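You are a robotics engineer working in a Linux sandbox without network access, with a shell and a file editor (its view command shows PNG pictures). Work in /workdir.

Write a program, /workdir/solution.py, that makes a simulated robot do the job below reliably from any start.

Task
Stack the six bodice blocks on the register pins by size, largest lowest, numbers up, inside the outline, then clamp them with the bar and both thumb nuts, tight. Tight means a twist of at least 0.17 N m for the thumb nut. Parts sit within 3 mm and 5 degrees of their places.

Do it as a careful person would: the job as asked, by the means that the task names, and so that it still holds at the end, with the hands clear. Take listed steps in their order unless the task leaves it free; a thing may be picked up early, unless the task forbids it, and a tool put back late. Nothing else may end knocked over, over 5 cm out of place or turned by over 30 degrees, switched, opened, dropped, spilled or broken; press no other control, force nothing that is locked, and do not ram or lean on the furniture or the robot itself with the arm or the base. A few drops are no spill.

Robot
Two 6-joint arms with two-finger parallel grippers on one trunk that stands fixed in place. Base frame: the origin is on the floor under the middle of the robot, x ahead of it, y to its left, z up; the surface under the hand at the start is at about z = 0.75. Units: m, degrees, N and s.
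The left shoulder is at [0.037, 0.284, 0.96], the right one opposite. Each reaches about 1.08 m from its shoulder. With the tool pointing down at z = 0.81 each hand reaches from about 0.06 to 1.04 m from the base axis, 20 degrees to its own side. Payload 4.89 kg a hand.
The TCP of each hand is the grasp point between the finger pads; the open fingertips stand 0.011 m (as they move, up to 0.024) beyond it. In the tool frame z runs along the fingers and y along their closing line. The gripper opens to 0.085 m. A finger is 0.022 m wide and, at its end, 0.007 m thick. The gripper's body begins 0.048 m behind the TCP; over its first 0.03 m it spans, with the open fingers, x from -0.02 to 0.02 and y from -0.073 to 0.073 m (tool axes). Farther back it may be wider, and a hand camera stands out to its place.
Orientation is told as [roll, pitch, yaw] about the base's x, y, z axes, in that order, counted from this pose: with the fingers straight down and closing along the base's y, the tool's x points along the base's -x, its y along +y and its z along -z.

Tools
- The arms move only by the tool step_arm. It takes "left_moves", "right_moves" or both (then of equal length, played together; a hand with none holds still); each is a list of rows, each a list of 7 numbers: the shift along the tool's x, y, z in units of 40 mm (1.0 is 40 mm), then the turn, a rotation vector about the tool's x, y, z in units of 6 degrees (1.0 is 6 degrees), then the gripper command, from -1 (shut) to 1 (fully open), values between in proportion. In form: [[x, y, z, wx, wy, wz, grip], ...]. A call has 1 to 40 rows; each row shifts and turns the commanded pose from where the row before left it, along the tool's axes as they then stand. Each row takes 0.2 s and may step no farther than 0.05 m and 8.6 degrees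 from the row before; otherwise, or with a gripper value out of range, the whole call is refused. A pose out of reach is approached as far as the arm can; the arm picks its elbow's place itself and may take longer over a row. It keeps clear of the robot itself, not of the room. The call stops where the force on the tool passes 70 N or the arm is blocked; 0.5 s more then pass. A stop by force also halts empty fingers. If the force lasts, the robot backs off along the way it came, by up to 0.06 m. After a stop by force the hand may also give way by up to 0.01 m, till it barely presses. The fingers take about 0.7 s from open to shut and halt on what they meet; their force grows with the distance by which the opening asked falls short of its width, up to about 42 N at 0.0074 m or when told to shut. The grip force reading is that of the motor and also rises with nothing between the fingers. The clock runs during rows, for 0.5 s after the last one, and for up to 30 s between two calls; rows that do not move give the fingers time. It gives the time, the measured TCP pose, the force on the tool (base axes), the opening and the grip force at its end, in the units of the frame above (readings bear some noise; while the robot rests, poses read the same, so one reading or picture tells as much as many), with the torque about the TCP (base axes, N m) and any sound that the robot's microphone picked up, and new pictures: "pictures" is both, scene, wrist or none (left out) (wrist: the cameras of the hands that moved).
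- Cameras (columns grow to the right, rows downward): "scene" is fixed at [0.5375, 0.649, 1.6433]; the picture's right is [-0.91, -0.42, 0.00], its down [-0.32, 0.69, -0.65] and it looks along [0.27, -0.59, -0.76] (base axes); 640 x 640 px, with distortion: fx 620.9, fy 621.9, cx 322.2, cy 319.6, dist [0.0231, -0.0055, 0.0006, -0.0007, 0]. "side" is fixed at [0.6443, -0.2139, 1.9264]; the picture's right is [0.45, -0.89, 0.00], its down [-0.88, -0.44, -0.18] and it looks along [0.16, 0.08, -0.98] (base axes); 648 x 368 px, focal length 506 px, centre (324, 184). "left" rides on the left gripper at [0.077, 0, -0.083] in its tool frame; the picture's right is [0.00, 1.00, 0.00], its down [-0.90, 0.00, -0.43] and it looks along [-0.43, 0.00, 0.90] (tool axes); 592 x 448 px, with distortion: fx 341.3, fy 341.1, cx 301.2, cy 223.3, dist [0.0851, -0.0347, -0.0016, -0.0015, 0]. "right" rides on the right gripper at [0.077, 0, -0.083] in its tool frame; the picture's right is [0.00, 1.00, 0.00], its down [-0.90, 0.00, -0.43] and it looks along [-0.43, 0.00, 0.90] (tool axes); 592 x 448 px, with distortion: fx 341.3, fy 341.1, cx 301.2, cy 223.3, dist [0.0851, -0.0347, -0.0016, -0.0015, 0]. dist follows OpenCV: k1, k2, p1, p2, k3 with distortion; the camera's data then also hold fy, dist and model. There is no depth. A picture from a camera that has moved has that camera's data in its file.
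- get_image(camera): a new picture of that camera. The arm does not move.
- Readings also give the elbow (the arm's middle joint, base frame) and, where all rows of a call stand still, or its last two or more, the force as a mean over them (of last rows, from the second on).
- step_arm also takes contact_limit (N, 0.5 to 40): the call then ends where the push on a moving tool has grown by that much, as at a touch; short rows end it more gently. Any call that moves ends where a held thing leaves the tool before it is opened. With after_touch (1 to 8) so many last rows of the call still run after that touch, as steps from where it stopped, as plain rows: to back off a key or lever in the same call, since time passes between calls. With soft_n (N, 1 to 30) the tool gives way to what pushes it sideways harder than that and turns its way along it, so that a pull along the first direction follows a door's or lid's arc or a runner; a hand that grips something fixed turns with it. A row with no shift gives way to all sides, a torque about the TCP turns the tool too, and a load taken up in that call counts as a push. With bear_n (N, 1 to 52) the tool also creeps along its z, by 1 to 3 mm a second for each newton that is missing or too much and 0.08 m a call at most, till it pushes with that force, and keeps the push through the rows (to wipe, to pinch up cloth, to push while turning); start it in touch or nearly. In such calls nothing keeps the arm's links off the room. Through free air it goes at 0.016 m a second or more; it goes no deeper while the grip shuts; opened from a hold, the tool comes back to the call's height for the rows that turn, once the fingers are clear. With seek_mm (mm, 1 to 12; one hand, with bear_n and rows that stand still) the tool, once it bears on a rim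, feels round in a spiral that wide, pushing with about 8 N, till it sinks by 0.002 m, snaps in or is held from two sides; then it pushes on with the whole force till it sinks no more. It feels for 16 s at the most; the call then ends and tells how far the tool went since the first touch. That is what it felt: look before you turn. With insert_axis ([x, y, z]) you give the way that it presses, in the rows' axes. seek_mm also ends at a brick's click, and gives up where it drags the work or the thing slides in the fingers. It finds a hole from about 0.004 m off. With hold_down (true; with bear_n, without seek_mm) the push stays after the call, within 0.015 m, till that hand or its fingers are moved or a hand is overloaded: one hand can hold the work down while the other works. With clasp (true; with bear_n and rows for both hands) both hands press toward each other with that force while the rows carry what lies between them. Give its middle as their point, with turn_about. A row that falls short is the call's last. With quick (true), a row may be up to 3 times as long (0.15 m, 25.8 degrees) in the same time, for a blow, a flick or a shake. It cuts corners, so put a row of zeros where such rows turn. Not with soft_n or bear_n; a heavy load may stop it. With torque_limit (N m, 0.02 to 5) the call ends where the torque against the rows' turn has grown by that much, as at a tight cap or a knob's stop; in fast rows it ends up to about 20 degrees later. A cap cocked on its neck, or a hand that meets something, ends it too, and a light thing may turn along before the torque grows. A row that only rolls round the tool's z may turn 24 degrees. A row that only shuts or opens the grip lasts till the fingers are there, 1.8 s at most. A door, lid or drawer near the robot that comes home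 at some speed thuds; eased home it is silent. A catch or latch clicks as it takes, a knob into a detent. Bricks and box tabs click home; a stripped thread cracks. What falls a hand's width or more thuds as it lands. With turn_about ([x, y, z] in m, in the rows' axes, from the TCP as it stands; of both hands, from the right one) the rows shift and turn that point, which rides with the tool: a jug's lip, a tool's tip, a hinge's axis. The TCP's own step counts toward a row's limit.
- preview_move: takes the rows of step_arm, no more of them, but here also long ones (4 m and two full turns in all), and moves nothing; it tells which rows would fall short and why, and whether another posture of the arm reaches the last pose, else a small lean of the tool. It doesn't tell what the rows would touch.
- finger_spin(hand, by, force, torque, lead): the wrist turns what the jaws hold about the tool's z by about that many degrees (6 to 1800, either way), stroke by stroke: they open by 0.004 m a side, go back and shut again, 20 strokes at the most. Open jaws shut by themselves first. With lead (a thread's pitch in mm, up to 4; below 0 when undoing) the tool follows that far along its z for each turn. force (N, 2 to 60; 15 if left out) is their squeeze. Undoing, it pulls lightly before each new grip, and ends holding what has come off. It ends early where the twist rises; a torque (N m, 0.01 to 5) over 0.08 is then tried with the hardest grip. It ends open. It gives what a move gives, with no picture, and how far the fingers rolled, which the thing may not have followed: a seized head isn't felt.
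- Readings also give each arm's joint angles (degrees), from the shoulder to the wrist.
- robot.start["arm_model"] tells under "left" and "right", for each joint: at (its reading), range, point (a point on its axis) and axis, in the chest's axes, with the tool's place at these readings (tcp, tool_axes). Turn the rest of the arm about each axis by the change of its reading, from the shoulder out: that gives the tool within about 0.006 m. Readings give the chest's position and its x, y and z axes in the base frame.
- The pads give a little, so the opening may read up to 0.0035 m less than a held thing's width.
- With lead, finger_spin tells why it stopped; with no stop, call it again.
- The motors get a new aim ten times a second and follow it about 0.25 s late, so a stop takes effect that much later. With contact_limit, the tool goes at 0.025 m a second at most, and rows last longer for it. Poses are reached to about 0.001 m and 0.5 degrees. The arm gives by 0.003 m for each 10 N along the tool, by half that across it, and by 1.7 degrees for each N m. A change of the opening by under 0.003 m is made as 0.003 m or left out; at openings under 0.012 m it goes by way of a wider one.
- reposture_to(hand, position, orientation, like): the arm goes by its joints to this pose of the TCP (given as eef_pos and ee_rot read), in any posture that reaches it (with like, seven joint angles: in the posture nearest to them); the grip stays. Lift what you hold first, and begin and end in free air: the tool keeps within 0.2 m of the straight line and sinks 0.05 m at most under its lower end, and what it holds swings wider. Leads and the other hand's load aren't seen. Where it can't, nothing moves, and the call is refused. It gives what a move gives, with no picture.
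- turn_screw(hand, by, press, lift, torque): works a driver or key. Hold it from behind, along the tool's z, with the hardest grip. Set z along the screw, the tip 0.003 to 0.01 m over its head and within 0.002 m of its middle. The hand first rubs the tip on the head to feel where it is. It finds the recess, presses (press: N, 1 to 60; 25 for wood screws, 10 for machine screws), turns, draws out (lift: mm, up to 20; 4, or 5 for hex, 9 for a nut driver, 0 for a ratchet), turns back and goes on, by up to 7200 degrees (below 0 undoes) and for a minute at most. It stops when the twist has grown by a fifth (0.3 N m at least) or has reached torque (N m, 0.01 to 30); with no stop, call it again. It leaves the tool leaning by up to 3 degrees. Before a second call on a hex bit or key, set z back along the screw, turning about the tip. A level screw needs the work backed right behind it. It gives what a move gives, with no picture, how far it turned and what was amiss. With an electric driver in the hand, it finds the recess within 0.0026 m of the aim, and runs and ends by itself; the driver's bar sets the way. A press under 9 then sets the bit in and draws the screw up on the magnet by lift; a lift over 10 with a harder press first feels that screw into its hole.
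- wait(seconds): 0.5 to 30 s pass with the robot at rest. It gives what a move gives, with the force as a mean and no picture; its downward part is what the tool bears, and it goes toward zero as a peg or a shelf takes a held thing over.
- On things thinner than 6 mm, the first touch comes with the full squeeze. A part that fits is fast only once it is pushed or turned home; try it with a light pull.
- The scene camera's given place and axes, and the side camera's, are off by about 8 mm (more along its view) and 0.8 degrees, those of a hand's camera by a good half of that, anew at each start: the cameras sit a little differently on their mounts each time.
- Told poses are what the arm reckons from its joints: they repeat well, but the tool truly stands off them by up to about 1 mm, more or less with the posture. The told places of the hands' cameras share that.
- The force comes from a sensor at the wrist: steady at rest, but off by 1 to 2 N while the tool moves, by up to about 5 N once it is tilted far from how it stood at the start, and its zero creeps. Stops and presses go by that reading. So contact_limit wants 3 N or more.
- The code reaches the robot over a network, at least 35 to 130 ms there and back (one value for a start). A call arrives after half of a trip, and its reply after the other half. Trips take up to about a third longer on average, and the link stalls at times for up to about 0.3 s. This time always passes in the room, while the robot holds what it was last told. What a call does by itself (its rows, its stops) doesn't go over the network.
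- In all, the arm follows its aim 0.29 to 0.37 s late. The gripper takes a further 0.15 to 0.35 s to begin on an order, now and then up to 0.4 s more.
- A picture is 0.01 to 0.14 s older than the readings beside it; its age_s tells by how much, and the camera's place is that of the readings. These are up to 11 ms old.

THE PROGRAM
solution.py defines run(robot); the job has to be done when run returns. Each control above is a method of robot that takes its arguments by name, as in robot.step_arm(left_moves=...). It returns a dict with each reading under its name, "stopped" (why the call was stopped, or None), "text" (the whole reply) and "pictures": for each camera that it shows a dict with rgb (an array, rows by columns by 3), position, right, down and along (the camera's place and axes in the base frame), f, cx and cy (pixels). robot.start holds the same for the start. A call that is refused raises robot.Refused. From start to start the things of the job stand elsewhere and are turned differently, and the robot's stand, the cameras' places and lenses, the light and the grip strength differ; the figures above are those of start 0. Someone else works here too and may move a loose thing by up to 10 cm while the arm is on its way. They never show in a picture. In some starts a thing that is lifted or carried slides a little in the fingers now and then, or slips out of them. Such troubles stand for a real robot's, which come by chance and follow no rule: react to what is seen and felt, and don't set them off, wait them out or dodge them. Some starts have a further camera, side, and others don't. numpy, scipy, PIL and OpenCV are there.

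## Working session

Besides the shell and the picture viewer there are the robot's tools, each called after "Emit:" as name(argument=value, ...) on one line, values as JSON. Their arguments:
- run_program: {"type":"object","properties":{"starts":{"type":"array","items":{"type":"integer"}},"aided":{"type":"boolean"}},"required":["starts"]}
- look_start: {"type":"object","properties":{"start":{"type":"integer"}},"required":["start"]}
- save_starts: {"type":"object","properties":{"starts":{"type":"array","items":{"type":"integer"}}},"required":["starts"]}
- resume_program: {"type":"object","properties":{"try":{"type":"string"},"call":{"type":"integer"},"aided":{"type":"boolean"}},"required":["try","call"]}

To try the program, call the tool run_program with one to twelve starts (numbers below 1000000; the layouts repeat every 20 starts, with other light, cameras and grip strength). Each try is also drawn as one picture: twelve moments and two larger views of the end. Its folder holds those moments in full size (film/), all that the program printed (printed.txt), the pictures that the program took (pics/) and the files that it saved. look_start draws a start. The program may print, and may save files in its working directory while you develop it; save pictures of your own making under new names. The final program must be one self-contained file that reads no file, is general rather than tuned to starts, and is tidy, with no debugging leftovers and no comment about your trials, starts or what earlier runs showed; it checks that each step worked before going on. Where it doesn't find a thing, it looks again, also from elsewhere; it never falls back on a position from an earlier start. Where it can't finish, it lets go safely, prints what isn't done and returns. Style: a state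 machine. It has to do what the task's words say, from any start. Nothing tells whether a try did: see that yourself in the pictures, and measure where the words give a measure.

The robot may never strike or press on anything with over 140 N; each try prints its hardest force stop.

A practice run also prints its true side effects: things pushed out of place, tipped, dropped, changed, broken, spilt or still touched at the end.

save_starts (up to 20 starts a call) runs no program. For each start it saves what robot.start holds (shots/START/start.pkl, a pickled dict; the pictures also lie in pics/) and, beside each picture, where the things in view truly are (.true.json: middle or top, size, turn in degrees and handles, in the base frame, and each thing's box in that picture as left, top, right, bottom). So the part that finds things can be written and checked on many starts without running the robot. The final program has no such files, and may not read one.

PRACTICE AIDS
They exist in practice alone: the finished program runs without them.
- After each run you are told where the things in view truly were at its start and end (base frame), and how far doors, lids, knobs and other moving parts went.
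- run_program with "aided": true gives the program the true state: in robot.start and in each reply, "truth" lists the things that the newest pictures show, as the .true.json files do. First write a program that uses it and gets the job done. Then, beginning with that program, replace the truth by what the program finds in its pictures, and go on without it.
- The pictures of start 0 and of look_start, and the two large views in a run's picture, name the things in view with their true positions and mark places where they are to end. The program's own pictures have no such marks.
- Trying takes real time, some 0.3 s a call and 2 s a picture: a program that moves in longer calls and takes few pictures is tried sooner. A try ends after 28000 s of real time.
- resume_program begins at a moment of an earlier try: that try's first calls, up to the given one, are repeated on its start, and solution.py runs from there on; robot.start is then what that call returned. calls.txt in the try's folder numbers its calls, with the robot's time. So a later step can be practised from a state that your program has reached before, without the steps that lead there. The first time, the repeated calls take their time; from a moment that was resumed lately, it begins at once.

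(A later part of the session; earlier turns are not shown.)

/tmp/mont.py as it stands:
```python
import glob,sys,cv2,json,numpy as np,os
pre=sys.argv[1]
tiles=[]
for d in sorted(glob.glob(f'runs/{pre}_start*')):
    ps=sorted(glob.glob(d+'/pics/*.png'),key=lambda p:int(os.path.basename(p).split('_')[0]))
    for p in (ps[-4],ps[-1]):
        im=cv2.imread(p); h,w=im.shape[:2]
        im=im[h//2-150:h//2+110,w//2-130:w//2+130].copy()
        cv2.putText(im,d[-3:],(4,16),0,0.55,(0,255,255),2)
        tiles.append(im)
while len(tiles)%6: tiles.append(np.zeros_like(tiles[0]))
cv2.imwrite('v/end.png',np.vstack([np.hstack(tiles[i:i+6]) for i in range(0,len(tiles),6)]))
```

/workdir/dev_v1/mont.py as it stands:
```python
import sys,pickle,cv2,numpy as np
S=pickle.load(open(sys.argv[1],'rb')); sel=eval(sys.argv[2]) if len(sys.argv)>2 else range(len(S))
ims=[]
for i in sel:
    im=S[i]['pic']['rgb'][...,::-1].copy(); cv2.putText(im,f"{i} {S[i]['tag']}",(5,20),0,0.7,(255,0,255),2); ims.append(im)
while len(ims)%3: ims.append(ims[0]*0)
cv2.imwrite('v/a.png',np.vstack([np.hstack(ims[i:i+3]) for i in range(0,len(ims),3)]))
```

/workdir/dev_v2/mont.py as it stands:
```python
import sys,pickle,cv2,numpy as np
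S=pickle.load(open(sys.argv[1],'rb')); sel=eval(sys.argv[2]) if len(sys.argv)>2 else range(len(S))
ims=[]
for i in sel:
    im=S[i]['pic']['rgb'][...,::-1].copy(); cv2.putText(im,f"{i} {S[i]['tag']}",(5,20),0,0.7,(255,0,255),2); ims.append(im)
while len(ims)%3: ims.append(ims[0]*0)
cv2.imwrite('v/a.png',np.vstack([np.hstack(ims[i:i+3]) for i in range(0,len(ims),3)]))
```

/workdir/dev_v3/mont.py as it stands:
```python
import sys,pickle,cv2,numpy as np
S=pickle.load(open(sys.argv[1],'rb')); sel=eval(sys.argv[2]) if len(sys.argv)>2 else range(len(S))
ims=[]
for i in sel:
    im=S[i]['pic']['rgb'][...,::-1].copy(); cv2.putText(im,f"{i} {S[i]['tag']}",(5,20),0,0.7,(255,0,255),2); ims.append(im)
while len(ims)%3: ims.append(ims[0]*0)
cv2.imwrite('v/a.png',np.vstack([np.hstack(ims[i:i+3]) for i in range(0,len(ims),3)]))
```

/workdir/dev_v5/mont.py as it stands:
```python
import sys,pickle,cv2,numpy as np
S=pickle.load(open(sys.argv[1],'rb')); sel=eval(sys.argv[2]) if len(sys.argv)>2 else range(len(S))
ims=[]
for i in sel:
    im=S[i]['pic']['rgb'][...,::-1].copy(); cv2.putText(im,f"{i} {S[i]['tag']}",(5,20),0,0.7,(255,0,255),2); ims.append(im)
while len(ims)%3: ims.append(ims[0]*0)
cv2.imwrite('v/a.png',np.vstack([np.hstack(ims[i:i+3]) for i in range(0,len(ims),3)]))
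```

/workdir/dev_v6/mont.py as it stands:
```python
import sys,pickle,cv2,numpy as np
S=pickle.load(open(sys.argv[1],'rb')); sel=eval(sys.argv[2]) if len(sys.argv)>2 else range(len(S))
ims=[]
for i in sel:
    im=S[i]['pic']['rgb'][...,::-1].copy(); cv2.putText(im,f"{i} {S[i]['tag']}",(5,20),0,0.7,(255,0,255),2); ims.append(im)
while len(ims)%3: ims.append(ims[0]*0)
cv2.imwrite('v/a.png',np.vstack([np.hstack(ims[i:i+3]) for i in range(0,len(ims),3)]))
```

Emit:
run_program(starts=[512,513,514,515,516,517,518,519,520,521,522,523])

```text
start 512: the program ran to its end; ended at 1211 s after 338 calls; force stops 0; side effects: none; picture: runs/041_start512/film.png
truly, at the start (base frame, m): register plate middle [0.713, 0.145, 0.785], turned -89.0 degrees; bodice block middle [0.726, 0.371, 0.77], turned -92.0 degrees; bodice block middle [0.729, 0.0, 0.77], turned -92.0 degrees; bodice block middle [0.727, 0.282, 0.77], turned -88.0 degrees; bodice block middle [0.727, -0.184, 0.77], turned -91.0 degrees; bodice block middle [0.722, 0.467, 0.77], turned -87.0 degrees; bodice block middle [0.726, -0.088, 0.77], turned -87.0 degrees; clamp bar middle [0.62, 0.33, 0.771], turned 1.0 degrees; thumb nut middle [0.646, -0.038, 0.766], turned 0.0 degrees; thumb nut middle [0.572, -0.156, 0.757], turned -30.0 degrees; binding reel middle [0.741, -0.292, 0.786], turned 0.0 degrees; top rail middle [0.638, -0.375, 0.772], turned -90.0 degrees; binding reel middle [0.741, -0.346, 0.786], turned 0.0 degrees; binding reel middle [0.741, -0.4, 0.786], turned 0.0 degrees; nut parts board middle [0.698, -0.092, 0.758], turned -90.0 degrees; reel parts board middle [0.698, -0.4, 0.758], turned -90.0 degrees
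truly, at the end (base frame, m): register plate middle [0.713, 0.145, 0.785], turned -90.0 degrees; bodice block middle [0.721, 0.145, 0.769], turned -89.0 degrees; bodice block middle [0.72, 0.146, 0.775], turned -89.0 degrees; bodice block middle [0.72, 0.147, 0.781], turned -89.0 degrees; bodice block middle [0.72, 0.148, 0.787], turned -89.0 degrees; bodice block middle [0.718, 0.148, 0.793], turned -90.0 degrees; bodice block middle [0.717, 0.149, 0.799], turned -89.0 degrees; clamp bar middle [0.71, 0.155, 0.806], turned -90.0 degrees; thumb nut middle [0.683, 0.155, 0.817], turned 0.0 degrees; thumb nut middle [0.737, 0.156, 0.817], turned -25.0 degrees; end knob middle [0.638, -0.518, 0.769], turned -90.0 degrees; top rail middle [0.638, -0.375, 0.772], turned -90.0 degrees; binding reel middle [0.741, -0.508, 0.786], turned 0.0 degrees; binding reel middle [0.741, -0.454, 0.786], turned 0.0 degrees; reel parts board middle [0.698, -0.4, 0.758], turned -90.0 degrees; binding reel middle [0.741, -0.4, 0.786], turned 0.0 degrees
Done: the stack is clamped and both nuts are tight.

start 513: the program ran to its end; ended at 1137 s after 325 calls; force stops 0; side effects: none; picture: runs/041_start513/film.png
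truly, at the start (base frame, m): register plate middle [0.737, 0.185, 0.785], turned -88.0 degrees; bodice block middle [0.738, 0.424, 0.77], turned -92.0 degrees; bodice block middle [0.729, 0.05, 0.77], turned -92.0 degrees; bodice block middle [0.738, 0.335, 0.77], turned -88.0 degrees; bodice block middle [0.727, -0.134, 0.77], turned -91.0 degrees; bodice block middle [0.734, 0.52, 0.77], turned -87.0 degrees; bodice block middle [0.726, -0.038, 0.77], turned -87.0 degrees; clamp bar middle [0.631, 0.384, 0.771], turned 1.0 degrees; thumb nut middle [0.603, 0.226, 0.757], turned 51.0 degrees; thumb nut middle [0.642, 0.004, 0.766], turned 57.0 degrees; bar parts board middle [0.706, 0.425, 0.758], turned -89.0 degrees; binding reel middle [0.741, -0.242, 0.786], turned 0.0 degrees; top rail middle [0.638, -0.325, 0.772], turned -90.0 degrees; nut parts board middle [0.698, -0.042, 0.758], turned -90.0 degrees; binding reel middle [0.741, -0.296, 0.786], turned 0.0 degrees; binding reel middle [0.741, -0.35, 0.786], turned 0.0 degrees
truly, at the end (base frame, m): register plate middle [0.736, 0.185, 0.785], turned -88.0 degrees; bodice block middle [0.744, 0.185, 0.769], turned -87.0 degrees; bodice block middle [0.743, 0.186, 0.775], turned -87.0 degrees; bodice block middle [0.743, 0.187, 0.781], turned -87.0 degrees; bodice block middle [0.743, 0.187, 0.787], turned -87.0 degrees; bodice block middle [0.741, 0.188, 0.793], turned -88.0 degrees; bodice block middle [0.741, 0.188, 0.799], turned -88.0 degrees; clamp bar middle [0.733, 0.194, 0.806], turned -88.0 degrees; thumb nut middle [0.76, 0.195, 0.817], turned 38.0 degrees; thumb nut middle [0.706, 0.193, 0.817], turned 53.0 degrees; end knob middle [0.638, -0.468, 0.769], turned -90.0 degrees; top rail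 middle [0.638, -0.325, 0.772], turned -90.0 degrees; binding reel middle [0.741, -0.458, 0.786], turned 0.0 degrees; bar parts board middle [0.706, 0.425, 0.758], turned -89.0 degrees; binding reel middle [0.741, -0.404, 0.786], turned 0.0 degrees; reel parts board middle [0.698, -0.35, 0.758], turned -90.0 degrees
Done: the stack is clamped and both nuts are tight.

start 514: the program ran to its end; ended at 1396 s after 419 calls; force stops 0; side effects: none; picture: runs/041_start514/film.png
truly, at the start (base frame, m): register plate middle [0.908, 0.192, 0.785], turned 87.0 degrees; bodice block middle [0.798, 0.443, 0.77], turned -93.0 degrees; bodice block middle [0.779, 0.05, 0.77], turned -92.0 degrees; bodice block middle [0.797, 0.354, 0.77], turned -89.0 degrees; bodice block middle [0.777, -0.134, 0.77], turned -91.0 degrees; bodice block middle [0.796, 0.539, 0.77], turned -88.0 degrees; bodice block middle [0.776, -0.038, 0.77], turned -87.0 degrees; clamp bar middle [0.691, 0.404, 0.771], turned 0.0 degrees; thumb nut middle [0.672, 0.043, 0.766], turned -90.0 degrees; thumb nut middle [0.62, 0.041, 0.757], turned -86.0 degrees; top rail middle [0.688, -0.325, 0.772], turned -90.0 degrees; nut parts board middle [0.748, -0.042, 0.758], turned -90.0 degrees; binding reel middle [0.791, -0.242, 0.786], turned 0.0 degrees; binding reel middle [0.791, -0.296, 0.786], turned 0.0 degrees; reel parts board middle [0.748, -0.35, 0.758], turned -90.0 degrees; binding reel middle [0.791, -0.35, 0.786], turned 0.0 degrees
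truly, at the end (base frame, m): register plate middle [0.908, 0.191, 0.785], turned 87.0 degrees; bodice block middle [0.9, 0.192, 0.769], turned 87.0 degrees; bodice block middle [0.9, 0.191, 0.775], turned 87.0 degrees; bodice block middle [0.902, 0.19, 0.781], turned 88.0 degrees; bodice block middle [0.902, 0.19, 0.787], turned 88.0 degrees; bodice block middle [0.902, 0.19, 0.793], turned 87.0 degrees; bodice block middle [0.903, 0.189, 0.799], turned 87.0 degrees; clamp bar middle [0.911, 0.181, 0.806], turned -93.0 degrees; thumb nut middle [0.938, 0.18, 0.817], turned -95.0 degrees; thumb nut middle [0.884, 0.183, 0.817], turned -90.0 degrees; end knob middle [0.688, -0.468, 0.769], turned -90.0 degrees; top rail middle [0.688, -0.325, 0.772], turned -90.0 degrees; binding reel middle [0.791, -0.458, 0.786], turned 0.0 degrees; bar parts board middle [0.766, 0.444, 0.758], turned -90.0 degrees; binding reel middle [0.791, -0.404, 0.786], turned 0.0 degrees; reel parts board middle [0.748, -0.35, 0.758], turned -90.0 degrees
pick: the left arm did not get there: stopped in row 4 (left hand): the held thing left the tool; the commanded pose is now the measured one
pick: the block 14 is not in the fingers
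align: the left arm did not get there: stopped in row 15 (left hand): the held thing left the tool; the commanded pose is now the measured one
Done: the stack is clamped and both nuts are tight.

start 515: the program ran to its end; ended at 2231 s after 738 calls; force stops 0; side effects: none; picture: runs/041_start515/film.png
truly, at the start (base frame, m): register plate middle [0.791, 0.238, 0.785], turned 86.0 degrees; bodice block middle [0.832, 0.467, 0.77], turned -95.0 degrees; bodice block middle [0.829, 0.1, 0.77], turned -92.0 degrees; bodice block middle [0.829, 0.378, 0.77], turned -91.0 degrees; bodice block middle [0.827, -0.083, 0.77], turned -91.0 degrees; bodice block middle [0.831, 0.563, 0.77], turned -90.0 degrees; bodice block middle [0.826, 0.012, 0.77], turned -87.0 degrees; clamp bar middle [0.724, 0.431, 0.771], turned -2.0 degrees; thumb nut middle [0.685, 0.033, 0.761], turned -69.0 degrees; thumb nut middle [0.741, -0.057, 0.766], turned -94.0 degrees; top rail middle [0.738, -0.275, 0.772], turned -90.0 degrees; bar parts board middle [0.8, 0.469, 0.758], turned -92.0 degrees; binding reel middle [0.841, -0.192, 0.786], turned 0.0 degrees; binding reel middle [0.841, -0.246, 0.786], turned 0.0 degrees; nut parts board middle [0.798, 0.008, 0.758], turned -90.0 degrees; reel parts board middle [0.798, -0.3, 0.758], turned -90.0 degrees
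truly, at the end (base frame, m): register plate middle [0.791, 0.238, 0.785], turned 85.0 degrees; bodice block middle [0.783, 0.239, 0.769], turned 86.0 degrees; bodice block middle [0.784, 0.237, 0.775], turned 86.0 degrees; bodice block middle [0.784, 0.237, 0.781], turned 85.0 degrees; bodice block middle [0.785, 0.236, 0.787], turned 85.0 degrees; bodice block middle [0.785, 0.236, 0.793], turned 86.0 degrees; bodice block middle [0.785, 0.235, 0.799], turned 86.0 degrees; clamp bar middle [0.793, 0.228, 0.806], turned -95.0 degrees; thumb nut middle [0.766, 0.23, 0.817], turned 98.0 degrees; thumb nut middle [0.82, 0.225, 0.817], turned -81.0 degrees; end knob middle [0.738, -0.418, 0.769], turned -90.0 degrees; bar parts board middle [0.8, 0.469, 0.758], turned -92.0 degrees; top rail middle [0.738, -0.275, 0.772], turned -90.0 degrees
align: the left arm did not get there: stopped in row 3 (left hand): the held thing left the tool; the commanded pose is now the measured one
push: there is no way to take the clamp bar
pick: the left arm did not get there: stopped in row 1 (left hand): the held thing left the tool; the commanded pose is now the measured one
Done: the stack is clamped and both nuts are tight.

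start 516: the program ran to its end; ended at 1178 s after 327 calls; force stops 0; side effects: none; picture: runs/041_start516/film.png
truly, at the start (base frame, m): register plate middle [0.833, 0.248, 0.785], turned -92.0 degrees; bodice block middle [0.803, 0.481, 0.77], turned -93.0 degrees; bodice block middle [0.829, 0.1, 0.77], turned -92.0 degrees; bodice block middle [0.803, 0.392, 0.77], turned -89.0 degrees; bodice block middle [0.827, -0.084, 0.77], turned -91.0 degrees; bodice block middle [0.8, 0.577, 0.77], turned -88.0 degrees; bodice block middle [0.826, 0.012, 0.77], turned -87.0 degrees; clamp bar middle [0.696, 0.441, 0.771], turned 0.0 degrees; thumb nut middle [0.707, 0.156, 0.761], turned 160.0 degrees; thumb nut middle [0.679, -0.028, 0.757], turned -99.0 degrees; top rail middle [0.738, -0.275, 0.772], turned -90.0 degrees; bar parts board middle [0.771, 0.482, 0.758], turned -90.0 degrees; nut parts board middle [0.798, 0.008, 0.758], turned -90.0 degrees; binding reel middle [0.841, -0.192, 0.786], turned 0.0 degrees; binding reel middle [0.841, -0.246, 0.786], turned 0.0 degrees
truly, at the end (base frame, m): register plate middle [0.832, 0.249, 0.785], turned -92.0 degrees; bodice block middle [0.84, 0.249, 0.769], turned -91.0 degrees; bodice block middle [0.84, 0.249, 0.775], turned -92.0 degrees; bodice block middle [0.839, 0.25, 0.781], turned -92.0 degrees; bodice block middle [0.838, 0.251, 0.787], turned -91.0 degrees; bodice block middle [0.838, 0.252, 0.793], turned -92.0 degrees; bodice block middle [0.837, 0.253, 0.799], turned -92.0 degrees; clamp bar middle [0.83, 0.258, 0.806], turned -92.0 degrees; thumb nut middle [0.802, 0.26, 0.817], turned 43.0 degrees; thumb nut middle [0.856, 0.258, 0.817], turned -117.0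 degrees; end knob middle [0.738, -0.418, 0.769], turned -90.0 degrees; bar parts board middle [0.771, 0.482, 0.758], turned -90.0 degrees; top rail middle [0.738, -0.275, 0.772], turned -90.0 degrees
Done: the stack is clamped and both nuts are tight.

start 517: the program ran to its end; ended at 1319 s after 334 calls; force stops 0; side effects: none; picture: runs/041_start517/film.png
truly, at the start (base frame, m): register plate middle [0.677, 0.185, 0.785], turned -92.0 degrees; bodice block middle [0.689, 0.435, 0.77], turned -93.0 degrees; bodice block middle [0.679, 0.05, 0.77], turned -92.0 degrees; bodice block middle [0.687, 0.347, 0.77], turned -89.0 degrees; bodice block middle [0.677, -0.134, 0.77], turned -91.0 degrees; bodice block middle [0.686, 0.532, 0.77], turned -88.0 degrees; bodice block middle [0.676, -0.038, 0.77], turned -87.0 degrees; clamp bar middle [0.581, 0.397, 0.771], turned 0.0 degrees; thumb nut middle [0.559, 0.25, 0.757], turned -127.0 degrees; thumb nut middle [0.533, -0.024, 0.759], turned -57.0 degrees; binding reel middle [0.691, -0.242, 0.786], turned 0.0 degrees; binding reel middle [0.691, -0.296, 0.786], turned 0.0 degrees; top rail middle [0.588, -0.325, 0.772], turned -90.0 degrees; nut parts board middle [0.648, -0.042, 0.758], turned -90.0 degrees; bar parts board middle [0.657, 0.437, 0.758], turned -90.0 degrees; binding reel middle [0.691, -0.35, 0.786], turned 0.0 degrees
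truly, at the end (base frame, m): register plate middle [0.676, 0.185, 0.785], turned -92.0 degrees; bodice block middle [0.684, 0.185, 0.769], turned -92.0 degrees; bodice block middle [0.684, 0.185, 0.775], turned -92.0 degrees; bodice block middle [0.683, 0.187, 0.781], turned -92.0 degrees; bodice block middle [0.683, 0.187, 0.787], turned -92.0 degrees; bodice block middle [0.682, 0.188, 0.793], turned -93.0 degrees; bodice block middle [0.682, 0.188, 0.799], turned -93.0 degrees; clamp bar middle [0.673, 0.195, 0.806], turned -93.0 degrees; thumb nut middle [0.647, 0.196, 0.817], turned -148.0 degrees; thumb nut middle [0.701, 0.194, 0.817], turned -44.0 degrees; end knob middle [0.588, -0.468, 0.769], turned -90.0 degrees; binding reel middle [0.691, -0.458, 0.786], turned 0.0 degrees; top rail middle [0.588, -0.325, 0.772], turned -90.0 degrees; bar parts board middle [0.657, 0.437, 0.758], turned -90.0 degrees; binding reel middle [0.691, -0.404, 0.786], turned 0.0 degrees; binding reel middle [0.691, -0.35, 0.786], turned 0.0 degrees
Done: the stack is clamped and both nuts are tight.

start 518: the program ran to its end; ended at 1234 s after 354 calls; force stops 0; side effects: none; picture: runs/041_start518/film.png
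truly, at the start (base frame, m): register plate middle [0.79, 0.14, 0.785], turned -90.0 degrees; bodice block middle [0.797, 0.367, 0.77], turned -96.0 degrees; bodice block middle [0.779, 0.0, 0.77], turned -92.0 degrees; bodice block middle [0.791, 0.279, 0.77], turned -92.0 degrees; bodice block middle [0.777, -0.184, 0.77], turned -91.0 degrees; bodice block middle [0.799, 0.463, 0.77], turned -91.0 degrees; bodice block middle [0.776, -0.088, 0.77], turned -87.0 degrees; clamp bar middle [0.688, 0.334, 0.771], turned -3.0 degrees; thumb nut middle [0.641, 0.174, 0.757], turned -34.0 degrees; thumb nut middle [0.623, -0.094, 0.757], turned 66.0 degrees; binding reel middle [0.791, -0.292, 0.786], turned 0.0 degrees; top rail middle [0.688, -0.375, 0.772], turned -90.0 degrees; binding reel middle [0.791, -0.346, 0.786], turned 0.0 degrees; nut parts board middle [0.748, -0.092, 0.758], turned -90.0 degrees; binding reel middle [0.791, -0.4, 0.786], turned 0.0 degrees; reel parts board middle [0.748, -0.4, 0.758], turned -90.0 degrees
truly, at the end (base frame, m): register plate middle [0.79, 0.14, 0.785], turned -90.0 degrees; bodice block middle [0.798, 0.14, 0.769], turned -90.0 degrees; bodice block middle [0.797, 0.141, 0.775], turned -90.0 degrees; bodice block middle [0.797, 0.141, 0.781], turned -90.0 degrees; bodice block middle [0.796, 0.142, 0.787], turned -90.0 degrees; bodice block middle [0.796, 0.143, 0.793], turned -90.0 degrees; bodice block middle [0.795, 0.143, 0.799], turned -90.0 degrees; clamp bar middle [0.787, 0.15, 0.806], turned -90.0 degrees; thumb nut middle [0.814, 0.15, 0.817], turned -41.0 degrees; thumb nut middle [0.76, 0.15, 0.817], turned 44.0 degrees; end knob middle [0.688, -0.518, 0.769], turned -90.0 degrees; top rail middle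 [0.688, -0.375, 0.772], turned -90.0 degrees; binding reel middle [0.791, -0.508, 0.786], turned 0.0 degrees; binding reel middle [0.791, -0.454, 0.786], turned 0.0 degrees; reel parts board middle [0.748, -0.4, 0.758], turned -90.0 degrees; binding reel middle [0.791, -0.4, 0.786], turned 0.0 degrees
Done: the stack is clamped and both nuts are tight.

start 519: the program ran to its end; ended at 1148 s after 337 calls; force stops 0; side effects: none; picture: runs/041_start519/film.png
truly, at the start (base frame, m): register plate middle [0.735, 0.089, 0.785], turned -93.0 degrees; bodice block middle [0.775, 0.33, 0.77], turned -97.0 degrees; bodice block middle [0.729, -0.05, 0.77], turned -92.0 degrees; bodice block middle [0.768, 0.242, 0.77], turned -93.0 degrees; bodice block middle [0.727, -0.234, 0.77], turned -91.0 degrees; bodice block middle [0.779, 0.426, 0.77], turned -92.0 degrees; bodice block middle [0.726, -0.138, 0.77], turned -87.0 degrees; clamp bar middle [0.665, 0.299, 0.771], turned -4.0 degrees; thumb nut middle [0.622, -0.057, 0.766], turned -90.0 degrees; thumb nut middle [0.578, -0.201, 0.762], turned 95.0 degrees; top rail middle [0.638, -0.425, 0.772], turned -90.0 degrees; binding reel middle [0.741, -0.342, 0.786], turned 0.0 degrees; binding reel middle [0.741, -0.396, 0.786], turned 0.0 degrees; binding reel middle [0.741, -0.45, 0.786], turned 0.0 degrees; reel parts board middle [0.698, -0.45, 0.758], turned -90.0 degrees; nut parts board middle [0.698, -0.142, 0.758], turned -90.0 degrees
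truly, at the end (base frame, m): register plate middle [0.735, 0.089, 0.785], turned -93.0 degrees; bodice block middle [0.744, 0.088, 0.769], turned -93.0 degrees; bodice block middle [0.742, 0.09, 0.775], turned -93.0 degrees; bodice block middle [0.742, 0.09, 0.781], turned -93.0 degrees; bodice block middle [0.741, 0.09, 0.787], turned -93.0 degrees; bodice block middle [0.741, 0.091, 0.793], turned -93.0 degrees; bodice block middle [0.74, 0.092, 0.799], turned -93.0 degrees; clamp bar middle [0.733, 0.099, 0.806], turned -94.0 degrees; thumb nut middle [0.76, 0.098, 0.817], turned -92.0 degrees; thumb nut middle [0.706, 0.101, 0.817], turned -48.0 degrees; top rail middle [0.638, -0.425, 0.772], turned -90.0 degrees; end knob middle [0.638, -0.568, 0.769], turned -90.0 degrees; reel parts board middle [0.698, -0.45, 0.758], turned -90.0 degrees; binding reel middle [0.741, -0.504, 0.786], turned 0.0 degrees; binding reel middle [0.741, -0.45, 0.786], turned 0.0 degrees; binding reel middle [0.741, -0.558, 0.786], turned 0.0 degrees
Done: the stack is clamped and both nuts are tight.

start 520: the program ran to its end; ended at 1123 s after 352 calls; force stops 0; side effects: none; picture: runs/041_start520/film.png
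truly, at the start (base frame, m): register plate middle [0.835, 0.092, 0.785], turned -94.0 degrees; bodice block middle [0.849, 0.32, 0.77], turned -92.0 degrees; bodice block middle [0.808, -0.05, 0.77], turned -91.0 degrees; bodice block middle [0.85, 0.232, 0.77], turned -88.0 degrees; bodice block middle [0.808, -0.233, 0.77], turned -90.0 degrees; bodice block middle [0.844, 0.417, 0.77], turned -87.0 degrees; bodice block middle [0.806, -0.138, 0.77], turned -86.0 degrees; clamp bar middle [0.743, 0.279, 0.771], turned 1.0 degrees; thumb nut middle [0.716, 0.107, 0.757], turned 68.0 degrees; thumb nut middle [0.705, -0.074, 0.766], turned -105.0 degrees; top rail middle [0.738, -0.425, 0.772], turned -90.0 degrees; binding reel middle [0.841, -0.342, 0.786], turned 0.0 degrees; binding reel middle [0.841, -0.396, 0.786], turned 0.0 degrees; reel parts board middle [0.798, -0.45, 0.758], turned -90.0 degrees; binding reel middle [0.841, -0.45, 0.786], turned 0.0 degrees; nut parts board middle [0.778, -0.142, 0.758], turned -89.0 degrees
truly, at the end (base frame, m): register plate middle [0.835, 0.092, 0.785], turned -94.0 degrees; bodice block middle [0.843, 0.091, 0.769], turned -94.0 degrees; bodice block middle [0.843, 0.091, 0.775], turned -93.0 degrees; bodice block middle [0.841, 0.093, 0.781], turned -94.0 degrees; bodice block middle [0.842, 0.093, 0.787], turned -93.0 degrees; bodice block middle [0.841, 0.094, 0.793], turned -93.0 degrees; bodice block middle [0.84, 0.095, 0.799], turned -94.0 degrees; clamp bar middle [0.832, 0.101, 0.806], turned 86.0 degrees; thumb nut middle [0.806, 0.103, 0.817], turned 51.0 degrees; thumb nut middle [0.859, 0.1, 0.817], turned -105.0 degrees; top rail middle [0.738, -0.425, 0.772], turned -90.0 degrees; end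 knob middle [0.738, -0.568, 0.769], turned -90.0 degrees; reel parts board middle [0.798, -0.45, 0.758], turned -90.0 degrees
Done: the stack is clamped and both nuts are tight.

start 521: the program ran to its end; ended at 1287 s after 346 calls; force stops 0; side effects: none; picture: runs/041_start521/film.png
truly, at the start (base frame, m): register plate middle [0.829, 0.19, 0.785], turned -98.0 degrees; bodice block middle [0.872, 0.431, 0.77], turned -89.0 degrees; bodice block middle [0.829, 0.05, 0.77], turned -92.0 degrees; bodice block middle [0.878, 0.343, 0.77], turned -85.0 degrees; bodice block middle [0.827, -0.134, 0.77], turned -91.0 degrees; bodice block middle [0.861, 0.527, 0.77], turned -84.0 degrees; bodice block middle [0.826, -0.038, 0.77], turned -87.0 degrees; clamp bar middle [0.768, 0.384, 0.771], turned 4.0 degrees; thumb nut middle [0.707, 0.095, 0.766], turned 170.0 degrees; thumb nut middle [0.678, -0.025, 0.762], turned -92.0 degrees; top rail middle [0.738, -0.325, 0.772], turned -90.0 degrees; binding reel middle [0.841, -0.296, 0.786], turned 0.0 degrees; binding reel middle [0.841, -0.242, 0.786], turned 0.0 degrees; binding reel middle [0.841, -0.35, 0.786], turned 0.0 degrees; reel parts board middle [0.798, -0.35, 0.758], turned -90.0 degrees; binding reel middle [0.841, -0.404, 0.786], turned 0.0 degrees
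truly, at the end (base frame, m): register plate middle [0.828, 0.191, 0.785], turned -98.0 degrees; bodice block middle [0.836, 0.189, 0.769], turned -98.0 degrees; bodice block middle [0.836, 0.19, 0.775], turned -98.0 degrees; bodice block middle [0.836, 0.191, 0.781], turned -98.0 degrees; bodice block middle [0.835, 0.192, 0.787], turned -98.0 degrees; bodice block middle [0.834, 0.193, 0.793], turned -98.0 degrees; bodice block middle [0.834, 0.194, 0.799], turned -98.0 degrees; clamp bar middle [0.826, 0.201, 0.806], turned -98.0 degrees; thumb nut middle [0.8, 0.205, 0.817], turned 169.0 degrees; thumb nut middle [0.854, 0.197, 0.817], turned 18.0 degrees; end knob middle [0.738, -0.468, 0.769], turned -90.0 degrees; top rail middle [0.738, -0.325, 0.772], turned -90.0 degrees
pick: the first thumb nut is not where it was
Done: the stack is clamped and both nuts are tight.

start 522: the program ran to its end; ended at 1333 s after 343 calls; force stops 0; side effects: none; picture: runs/041_start522/film.png
truly, at the start (base frame, m): register plate middle [0.73, 0.08, 0.785], turned -90.0 degrees; bodice block middle [0.781, 0.33, 0.77], turned -86.0 degrees; bodice block middle [0.706, -0.054, 0.77], turned -91.0 degrees; bodice block middle [0.791, 0.242, 0.77], turned -82.0 degrees; bodice block middle [0.709, -0.237, 0.77], turned -90.0 degrees; bodice block middle [0.766, 0.425, 0.77], turned -81.0 degrees; bodice block middle [0.705, -0.142, 0.77], turned -86.0 degrees; clamp bar middle [0.68, 0.278, 0.771], turned 7.0 degrees; thumb nut middle [0.578, -0.077, 0.766], turned 139.0 degrees; thumb nut middle [0.629, -0.178, 0.766], turned -103.0 degrees; binding reel middle [0.741, -0.342, 0.786], turned 0.0 degrees; nut parts board middle [0.677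, -0.147, 0.758], turned -89.0 degrees; top rail middle [0.638, -0.425, 0.772], turned -90.0 degrees; binding reel middle [0.741, -0.396, 0.786], turned 0.0 degrees; bar parts board middle [0.749, 0.327, 0.758], turned -83.0 degrees; binding reel middle [0.741, -0.45, 0.786], turned 0.0 degrees
truly, at the end (base frame, m): register plate middle [0.729, 0.08, 0.785], turned -90.0 degrees; bodice block middle [0.737, 0.08, 0.769], turned -90.0 degrees; bodice block middle [0.736, 0.081, 0.775], turned -90.0 degrees; bodice block middle [0.736, 0.081, 0.781], turned -90.0 degrees; bodice block middle [0.735, 0.081, 0.787], turned -90.0 degrees; bodice block middle [0.735, 0.082, 0.793], turned -90.0 degrees; bodice block middle [0.734, 0.083, 0.799], turned -90.0 degrees; clamp bar middle [0.727, 0.089, 0.806], turned 89.0 degrees; thumb nut middle [0.699, 0.09, 0.817], turned 144.0 degrees; thumb nut middle [0.753, 0.09, 0.817], turned -102.0 degrees; top rail middle [0.638, -0.425, 0.772], turned -90.0 degrees; end knob middle [0.638, -0.568, 0.769], turned -90.0 degrees; binding reel middle [0.741, -0.504, 0.786], turned 0.0 degrees; reel parts board middle [0.698, -0.45, 0.758], turned -90.0 degrees; binding reel middle [0.741, -0.45, 0.786], turned 0.0 degrees; binding reel middle [0.741, -0.558, 0.786], turned 0.0 degrees
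Done: the stack is clamped and both nuts are tight.

start 523: the program ran to its end; ended at 1173 s after 355 calls; force stops 0; side effects: none; picture: runs/041_start523/film.png
truly, at the start (base frame, m): register plate middle [0.725, 0.135, 0.785], turned -89.0 degrees; bodice block middle [0.723, 0.368, 0.77], turned -94.0 degrees; bodice block middle [0.729, 0.0, 0.77], turned -92.0 degrees; bodice block middle [0.721, 0.28, 0.77], turned -90.0 degrees; bodice block middle [0.727, -0.184, 0.77], turned -91.0 degrees; bodice block middle [0.721, 0.465, 0.77], turned -89.0 degrees; bodice block middle [0.726, -0.088, 0.77], turned -87.0 degrees; clamp bar middle [0.615, 0.331, 0.771], turned -1.0 degrees; thumb nut middle [0.618, 0.018, 0.766], turned 165.0 degrees; thumb nut middle [0.584, -0.06, 0.76], turned -51.0 degrees; binding reel middle [0.741, -0.292, 0.786], turned 0.0 degrees; top rail middle [0.638, -0.375, 0.772], turned -90.0 degrees; binding reel middle [0.741, -0.346, 0.786], turned 0.0 degrees; nut parts board middle [0.698, -0.092, 0.758], turned -90.0 degrees; binding reel middle [0.741, -0.4, 0.786], turned 0.0 degrees; reel parts board middle [0.698, -0.4, 0.758], turned -90.0 degrees
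truly, at the end (base frame, m): register plate middle [0.725, 0.135, 0.785], turned -89.0 degrees; bodice block middle [0.732, 0.136, 0.769], turned -88.0 degrees; bodice block middle [0.732, 0.136, 0.775], turned -88.0 degrees; bodice block middle [0.731, 0.137, 0.781], turned -88.0 degrees; bodice block middle [0.731, 0.137, 0.787], turned -88.0 degrees; bodice block middle [0.73, 0.138, 0.793], turned -88.0 degrees; bodice block middle [0.729, 0.139, 0.799], turned -89.0 degrees; clamp bar middle [0.721, 0.145, 0.806], turned -89.0 degrees; thumb nut middle [0.695, 0.144, 0.817], turned 164.0 degrees; thumb nut middle [0.748, 0.146, 0.817], turned 112.0 degrees; end knob middle [0.638, -0.518, 0.769], turned -90.0 degrees; top rail middle [0.638, -0.375, 0.772], turned -90.0 degrees; binding reel middle [0.741, -0.508, 0.786], turned 0.0 degrees; binding reel middle [0.741, -0.454, 0.786], turned 0.0 degrees; reel parts board middle [0.698, -0.4, 0.758], turned -90.0 degrees; binding reel middle [0.741, -0.4, 0.786], turned 0.0 degrees
Done: the stack is clamped and both nuts are tight.
```

```bash
cd /workdir; python3 /tmp/mont.py 041; for d in runs/04[01]_start*; do echo "$d left=$(grep -c 'left the tool' $d/printed.txt) notin=$(grep -c 'not in the fingers' $d/printed.txt) notwhere=$(grep -c 'not where it was' $d/printed.txt) $(tail -1 $d/printed.txt | cut -c1-5)"; done; cmp solution.py runs/041_start523/solution.py && echo same
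```

```text
runs/040_start500 left=2 notin=0 notwhere=0 Done:
runs/040_start501 left=2 notin=1 notwhere=0 Done:
runs/040_start502 left=0 notin=0 notwhere=0 Done:
runs/040_start503 left=0 notin=0 notwhere=1 Done:
runs/040_start504 left=0 notin=0 notwhere=0 Done:
runs/040_start505 left=0 notin=0 notwhere=0 Done:
runs/040_start506 left=0 notin=0 notwhere=0 Done:
runs/040_start507 left=1 notin=0 notwhere=0 Done:
runs/040_start508 left=1 notin=0 notwhere=0 Done:
runs/040_start509 left=0 notin=0 notwhere=0 Done:
runs/040_start510 left=2 notin=0 notwhere=1 Done:
runs/040_start511 left=1 notin=0 notwhere=0 Done:
runs/041_start512 left=0 notin=0 notwhere=0 Done:
runs/041_start513 left=0 notin=0 notwhere=0 Done:
runs/041_start514 left=2 notin=1 notwhere=0 Done:
runs/041_start515 left=2 notin=0 notwhere=0 Done:
runs/041_start516 left=0 notin=0 notwhere=0 Done:
runs/041_start517 left=0 notin=0 notwhere=0 Done:
runs/041_start518 left=0 notin=0 notwhere=0 Done:
runs/041_start519 left=0 notin=0 notwhere=0 Done:
runs/041_start520 left=0 notin=0 notwhere=0 Done:
runs/041_start521 left=0 notin=0 notwhere=1 Done:
runs/041_start522 left=0 notin=0 notwhere=0 Done:
runs/041_start523 left=0 notin=0 notwhere=0 Done:
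same
```

View /workdir/v/end.png

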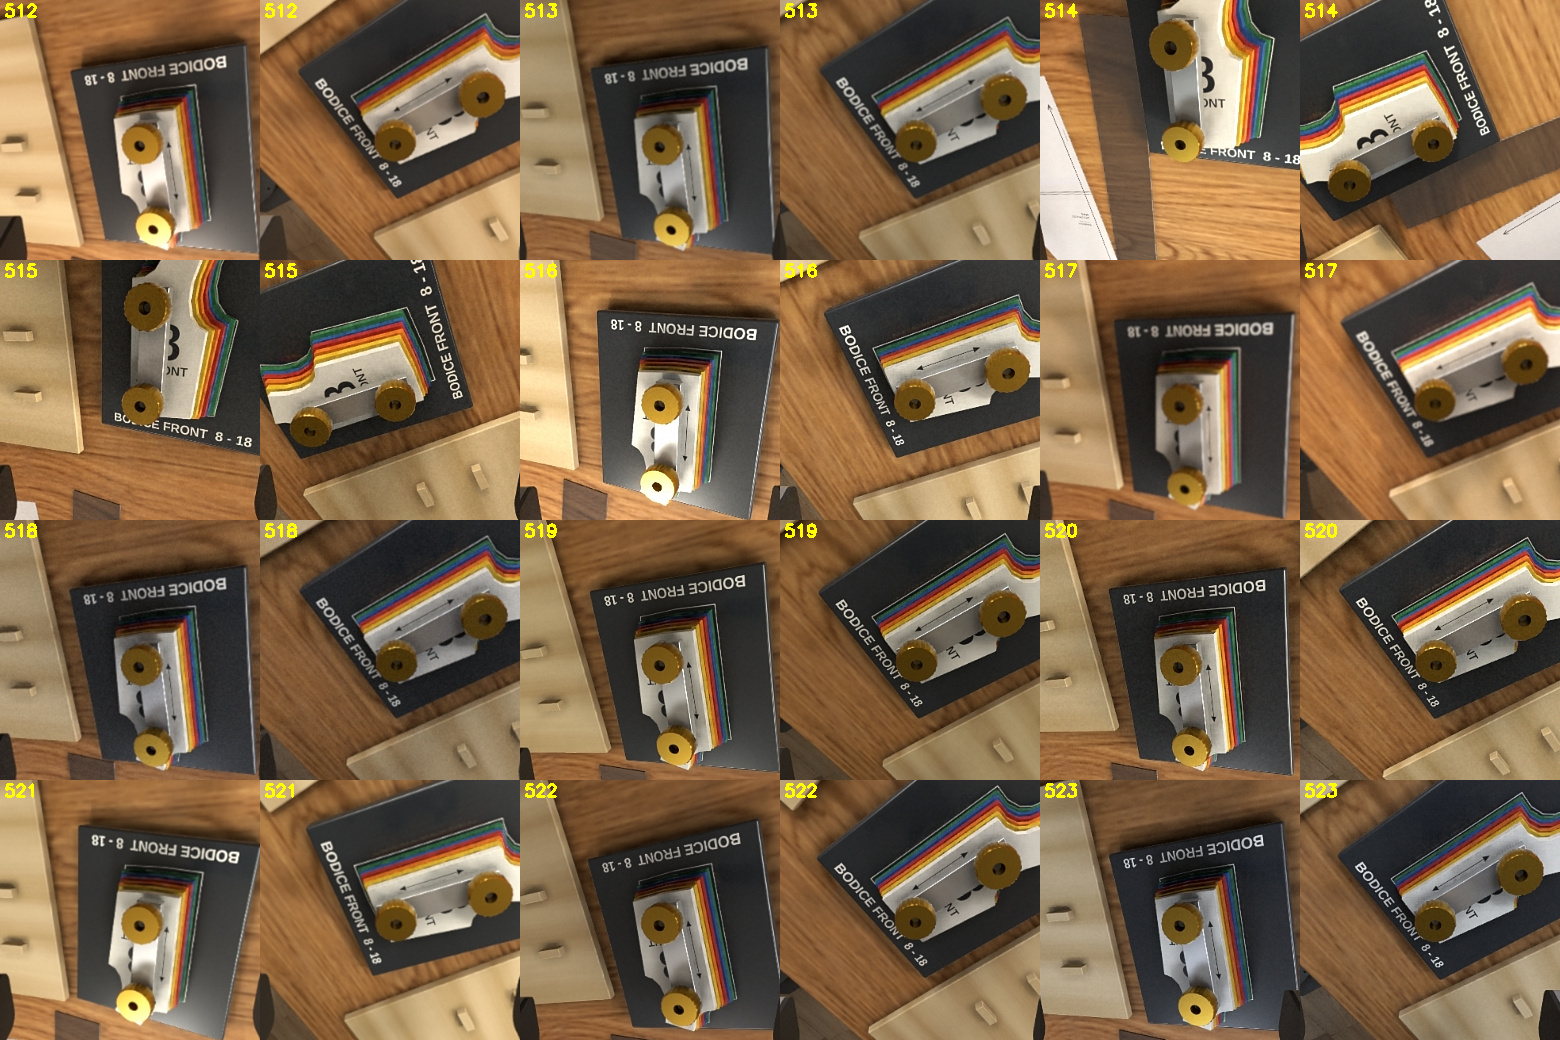

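View /workdir/runs/041_start515/film.png

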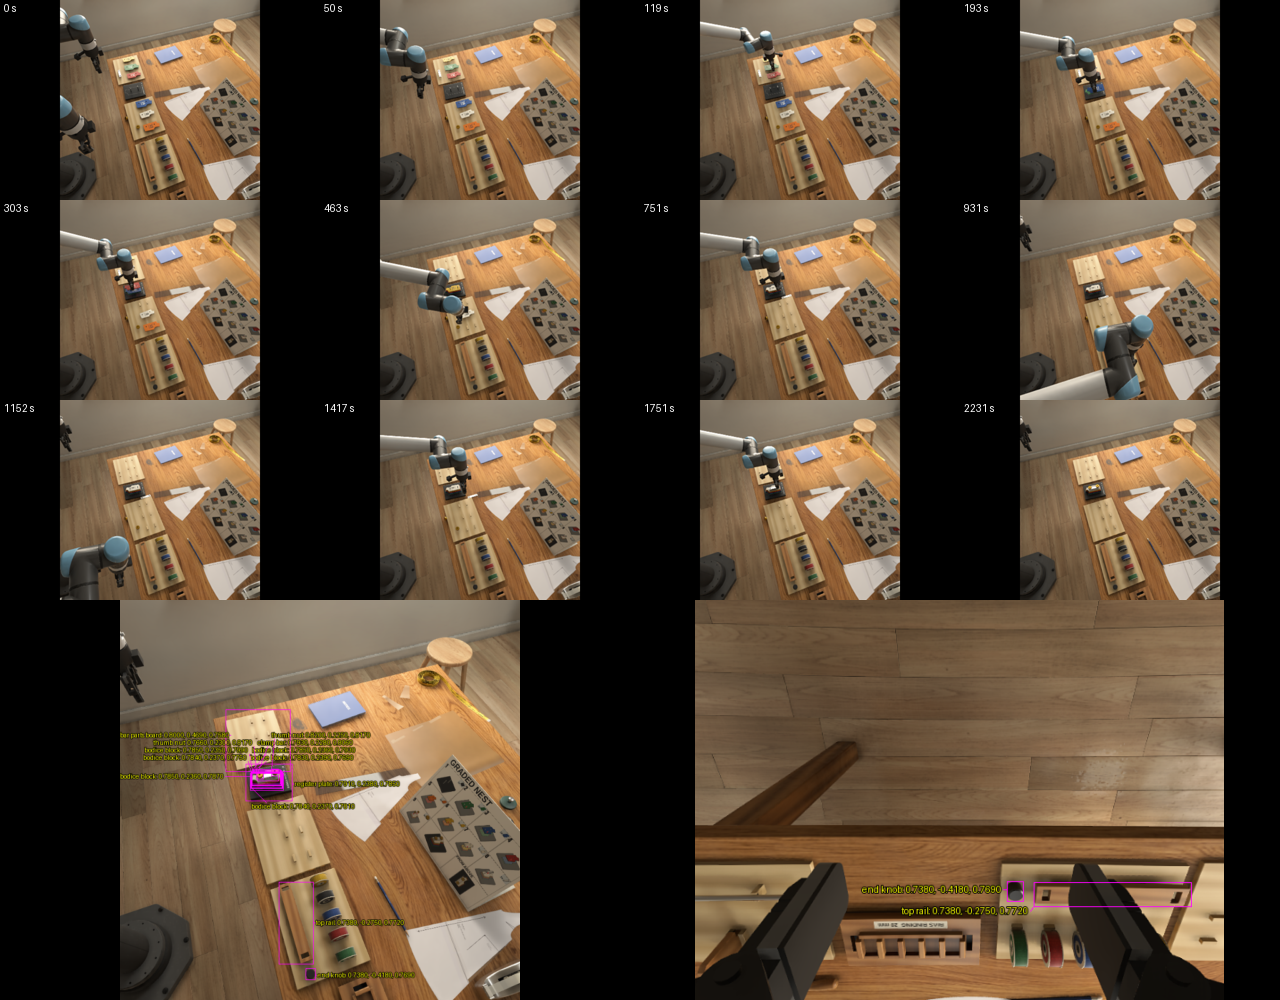

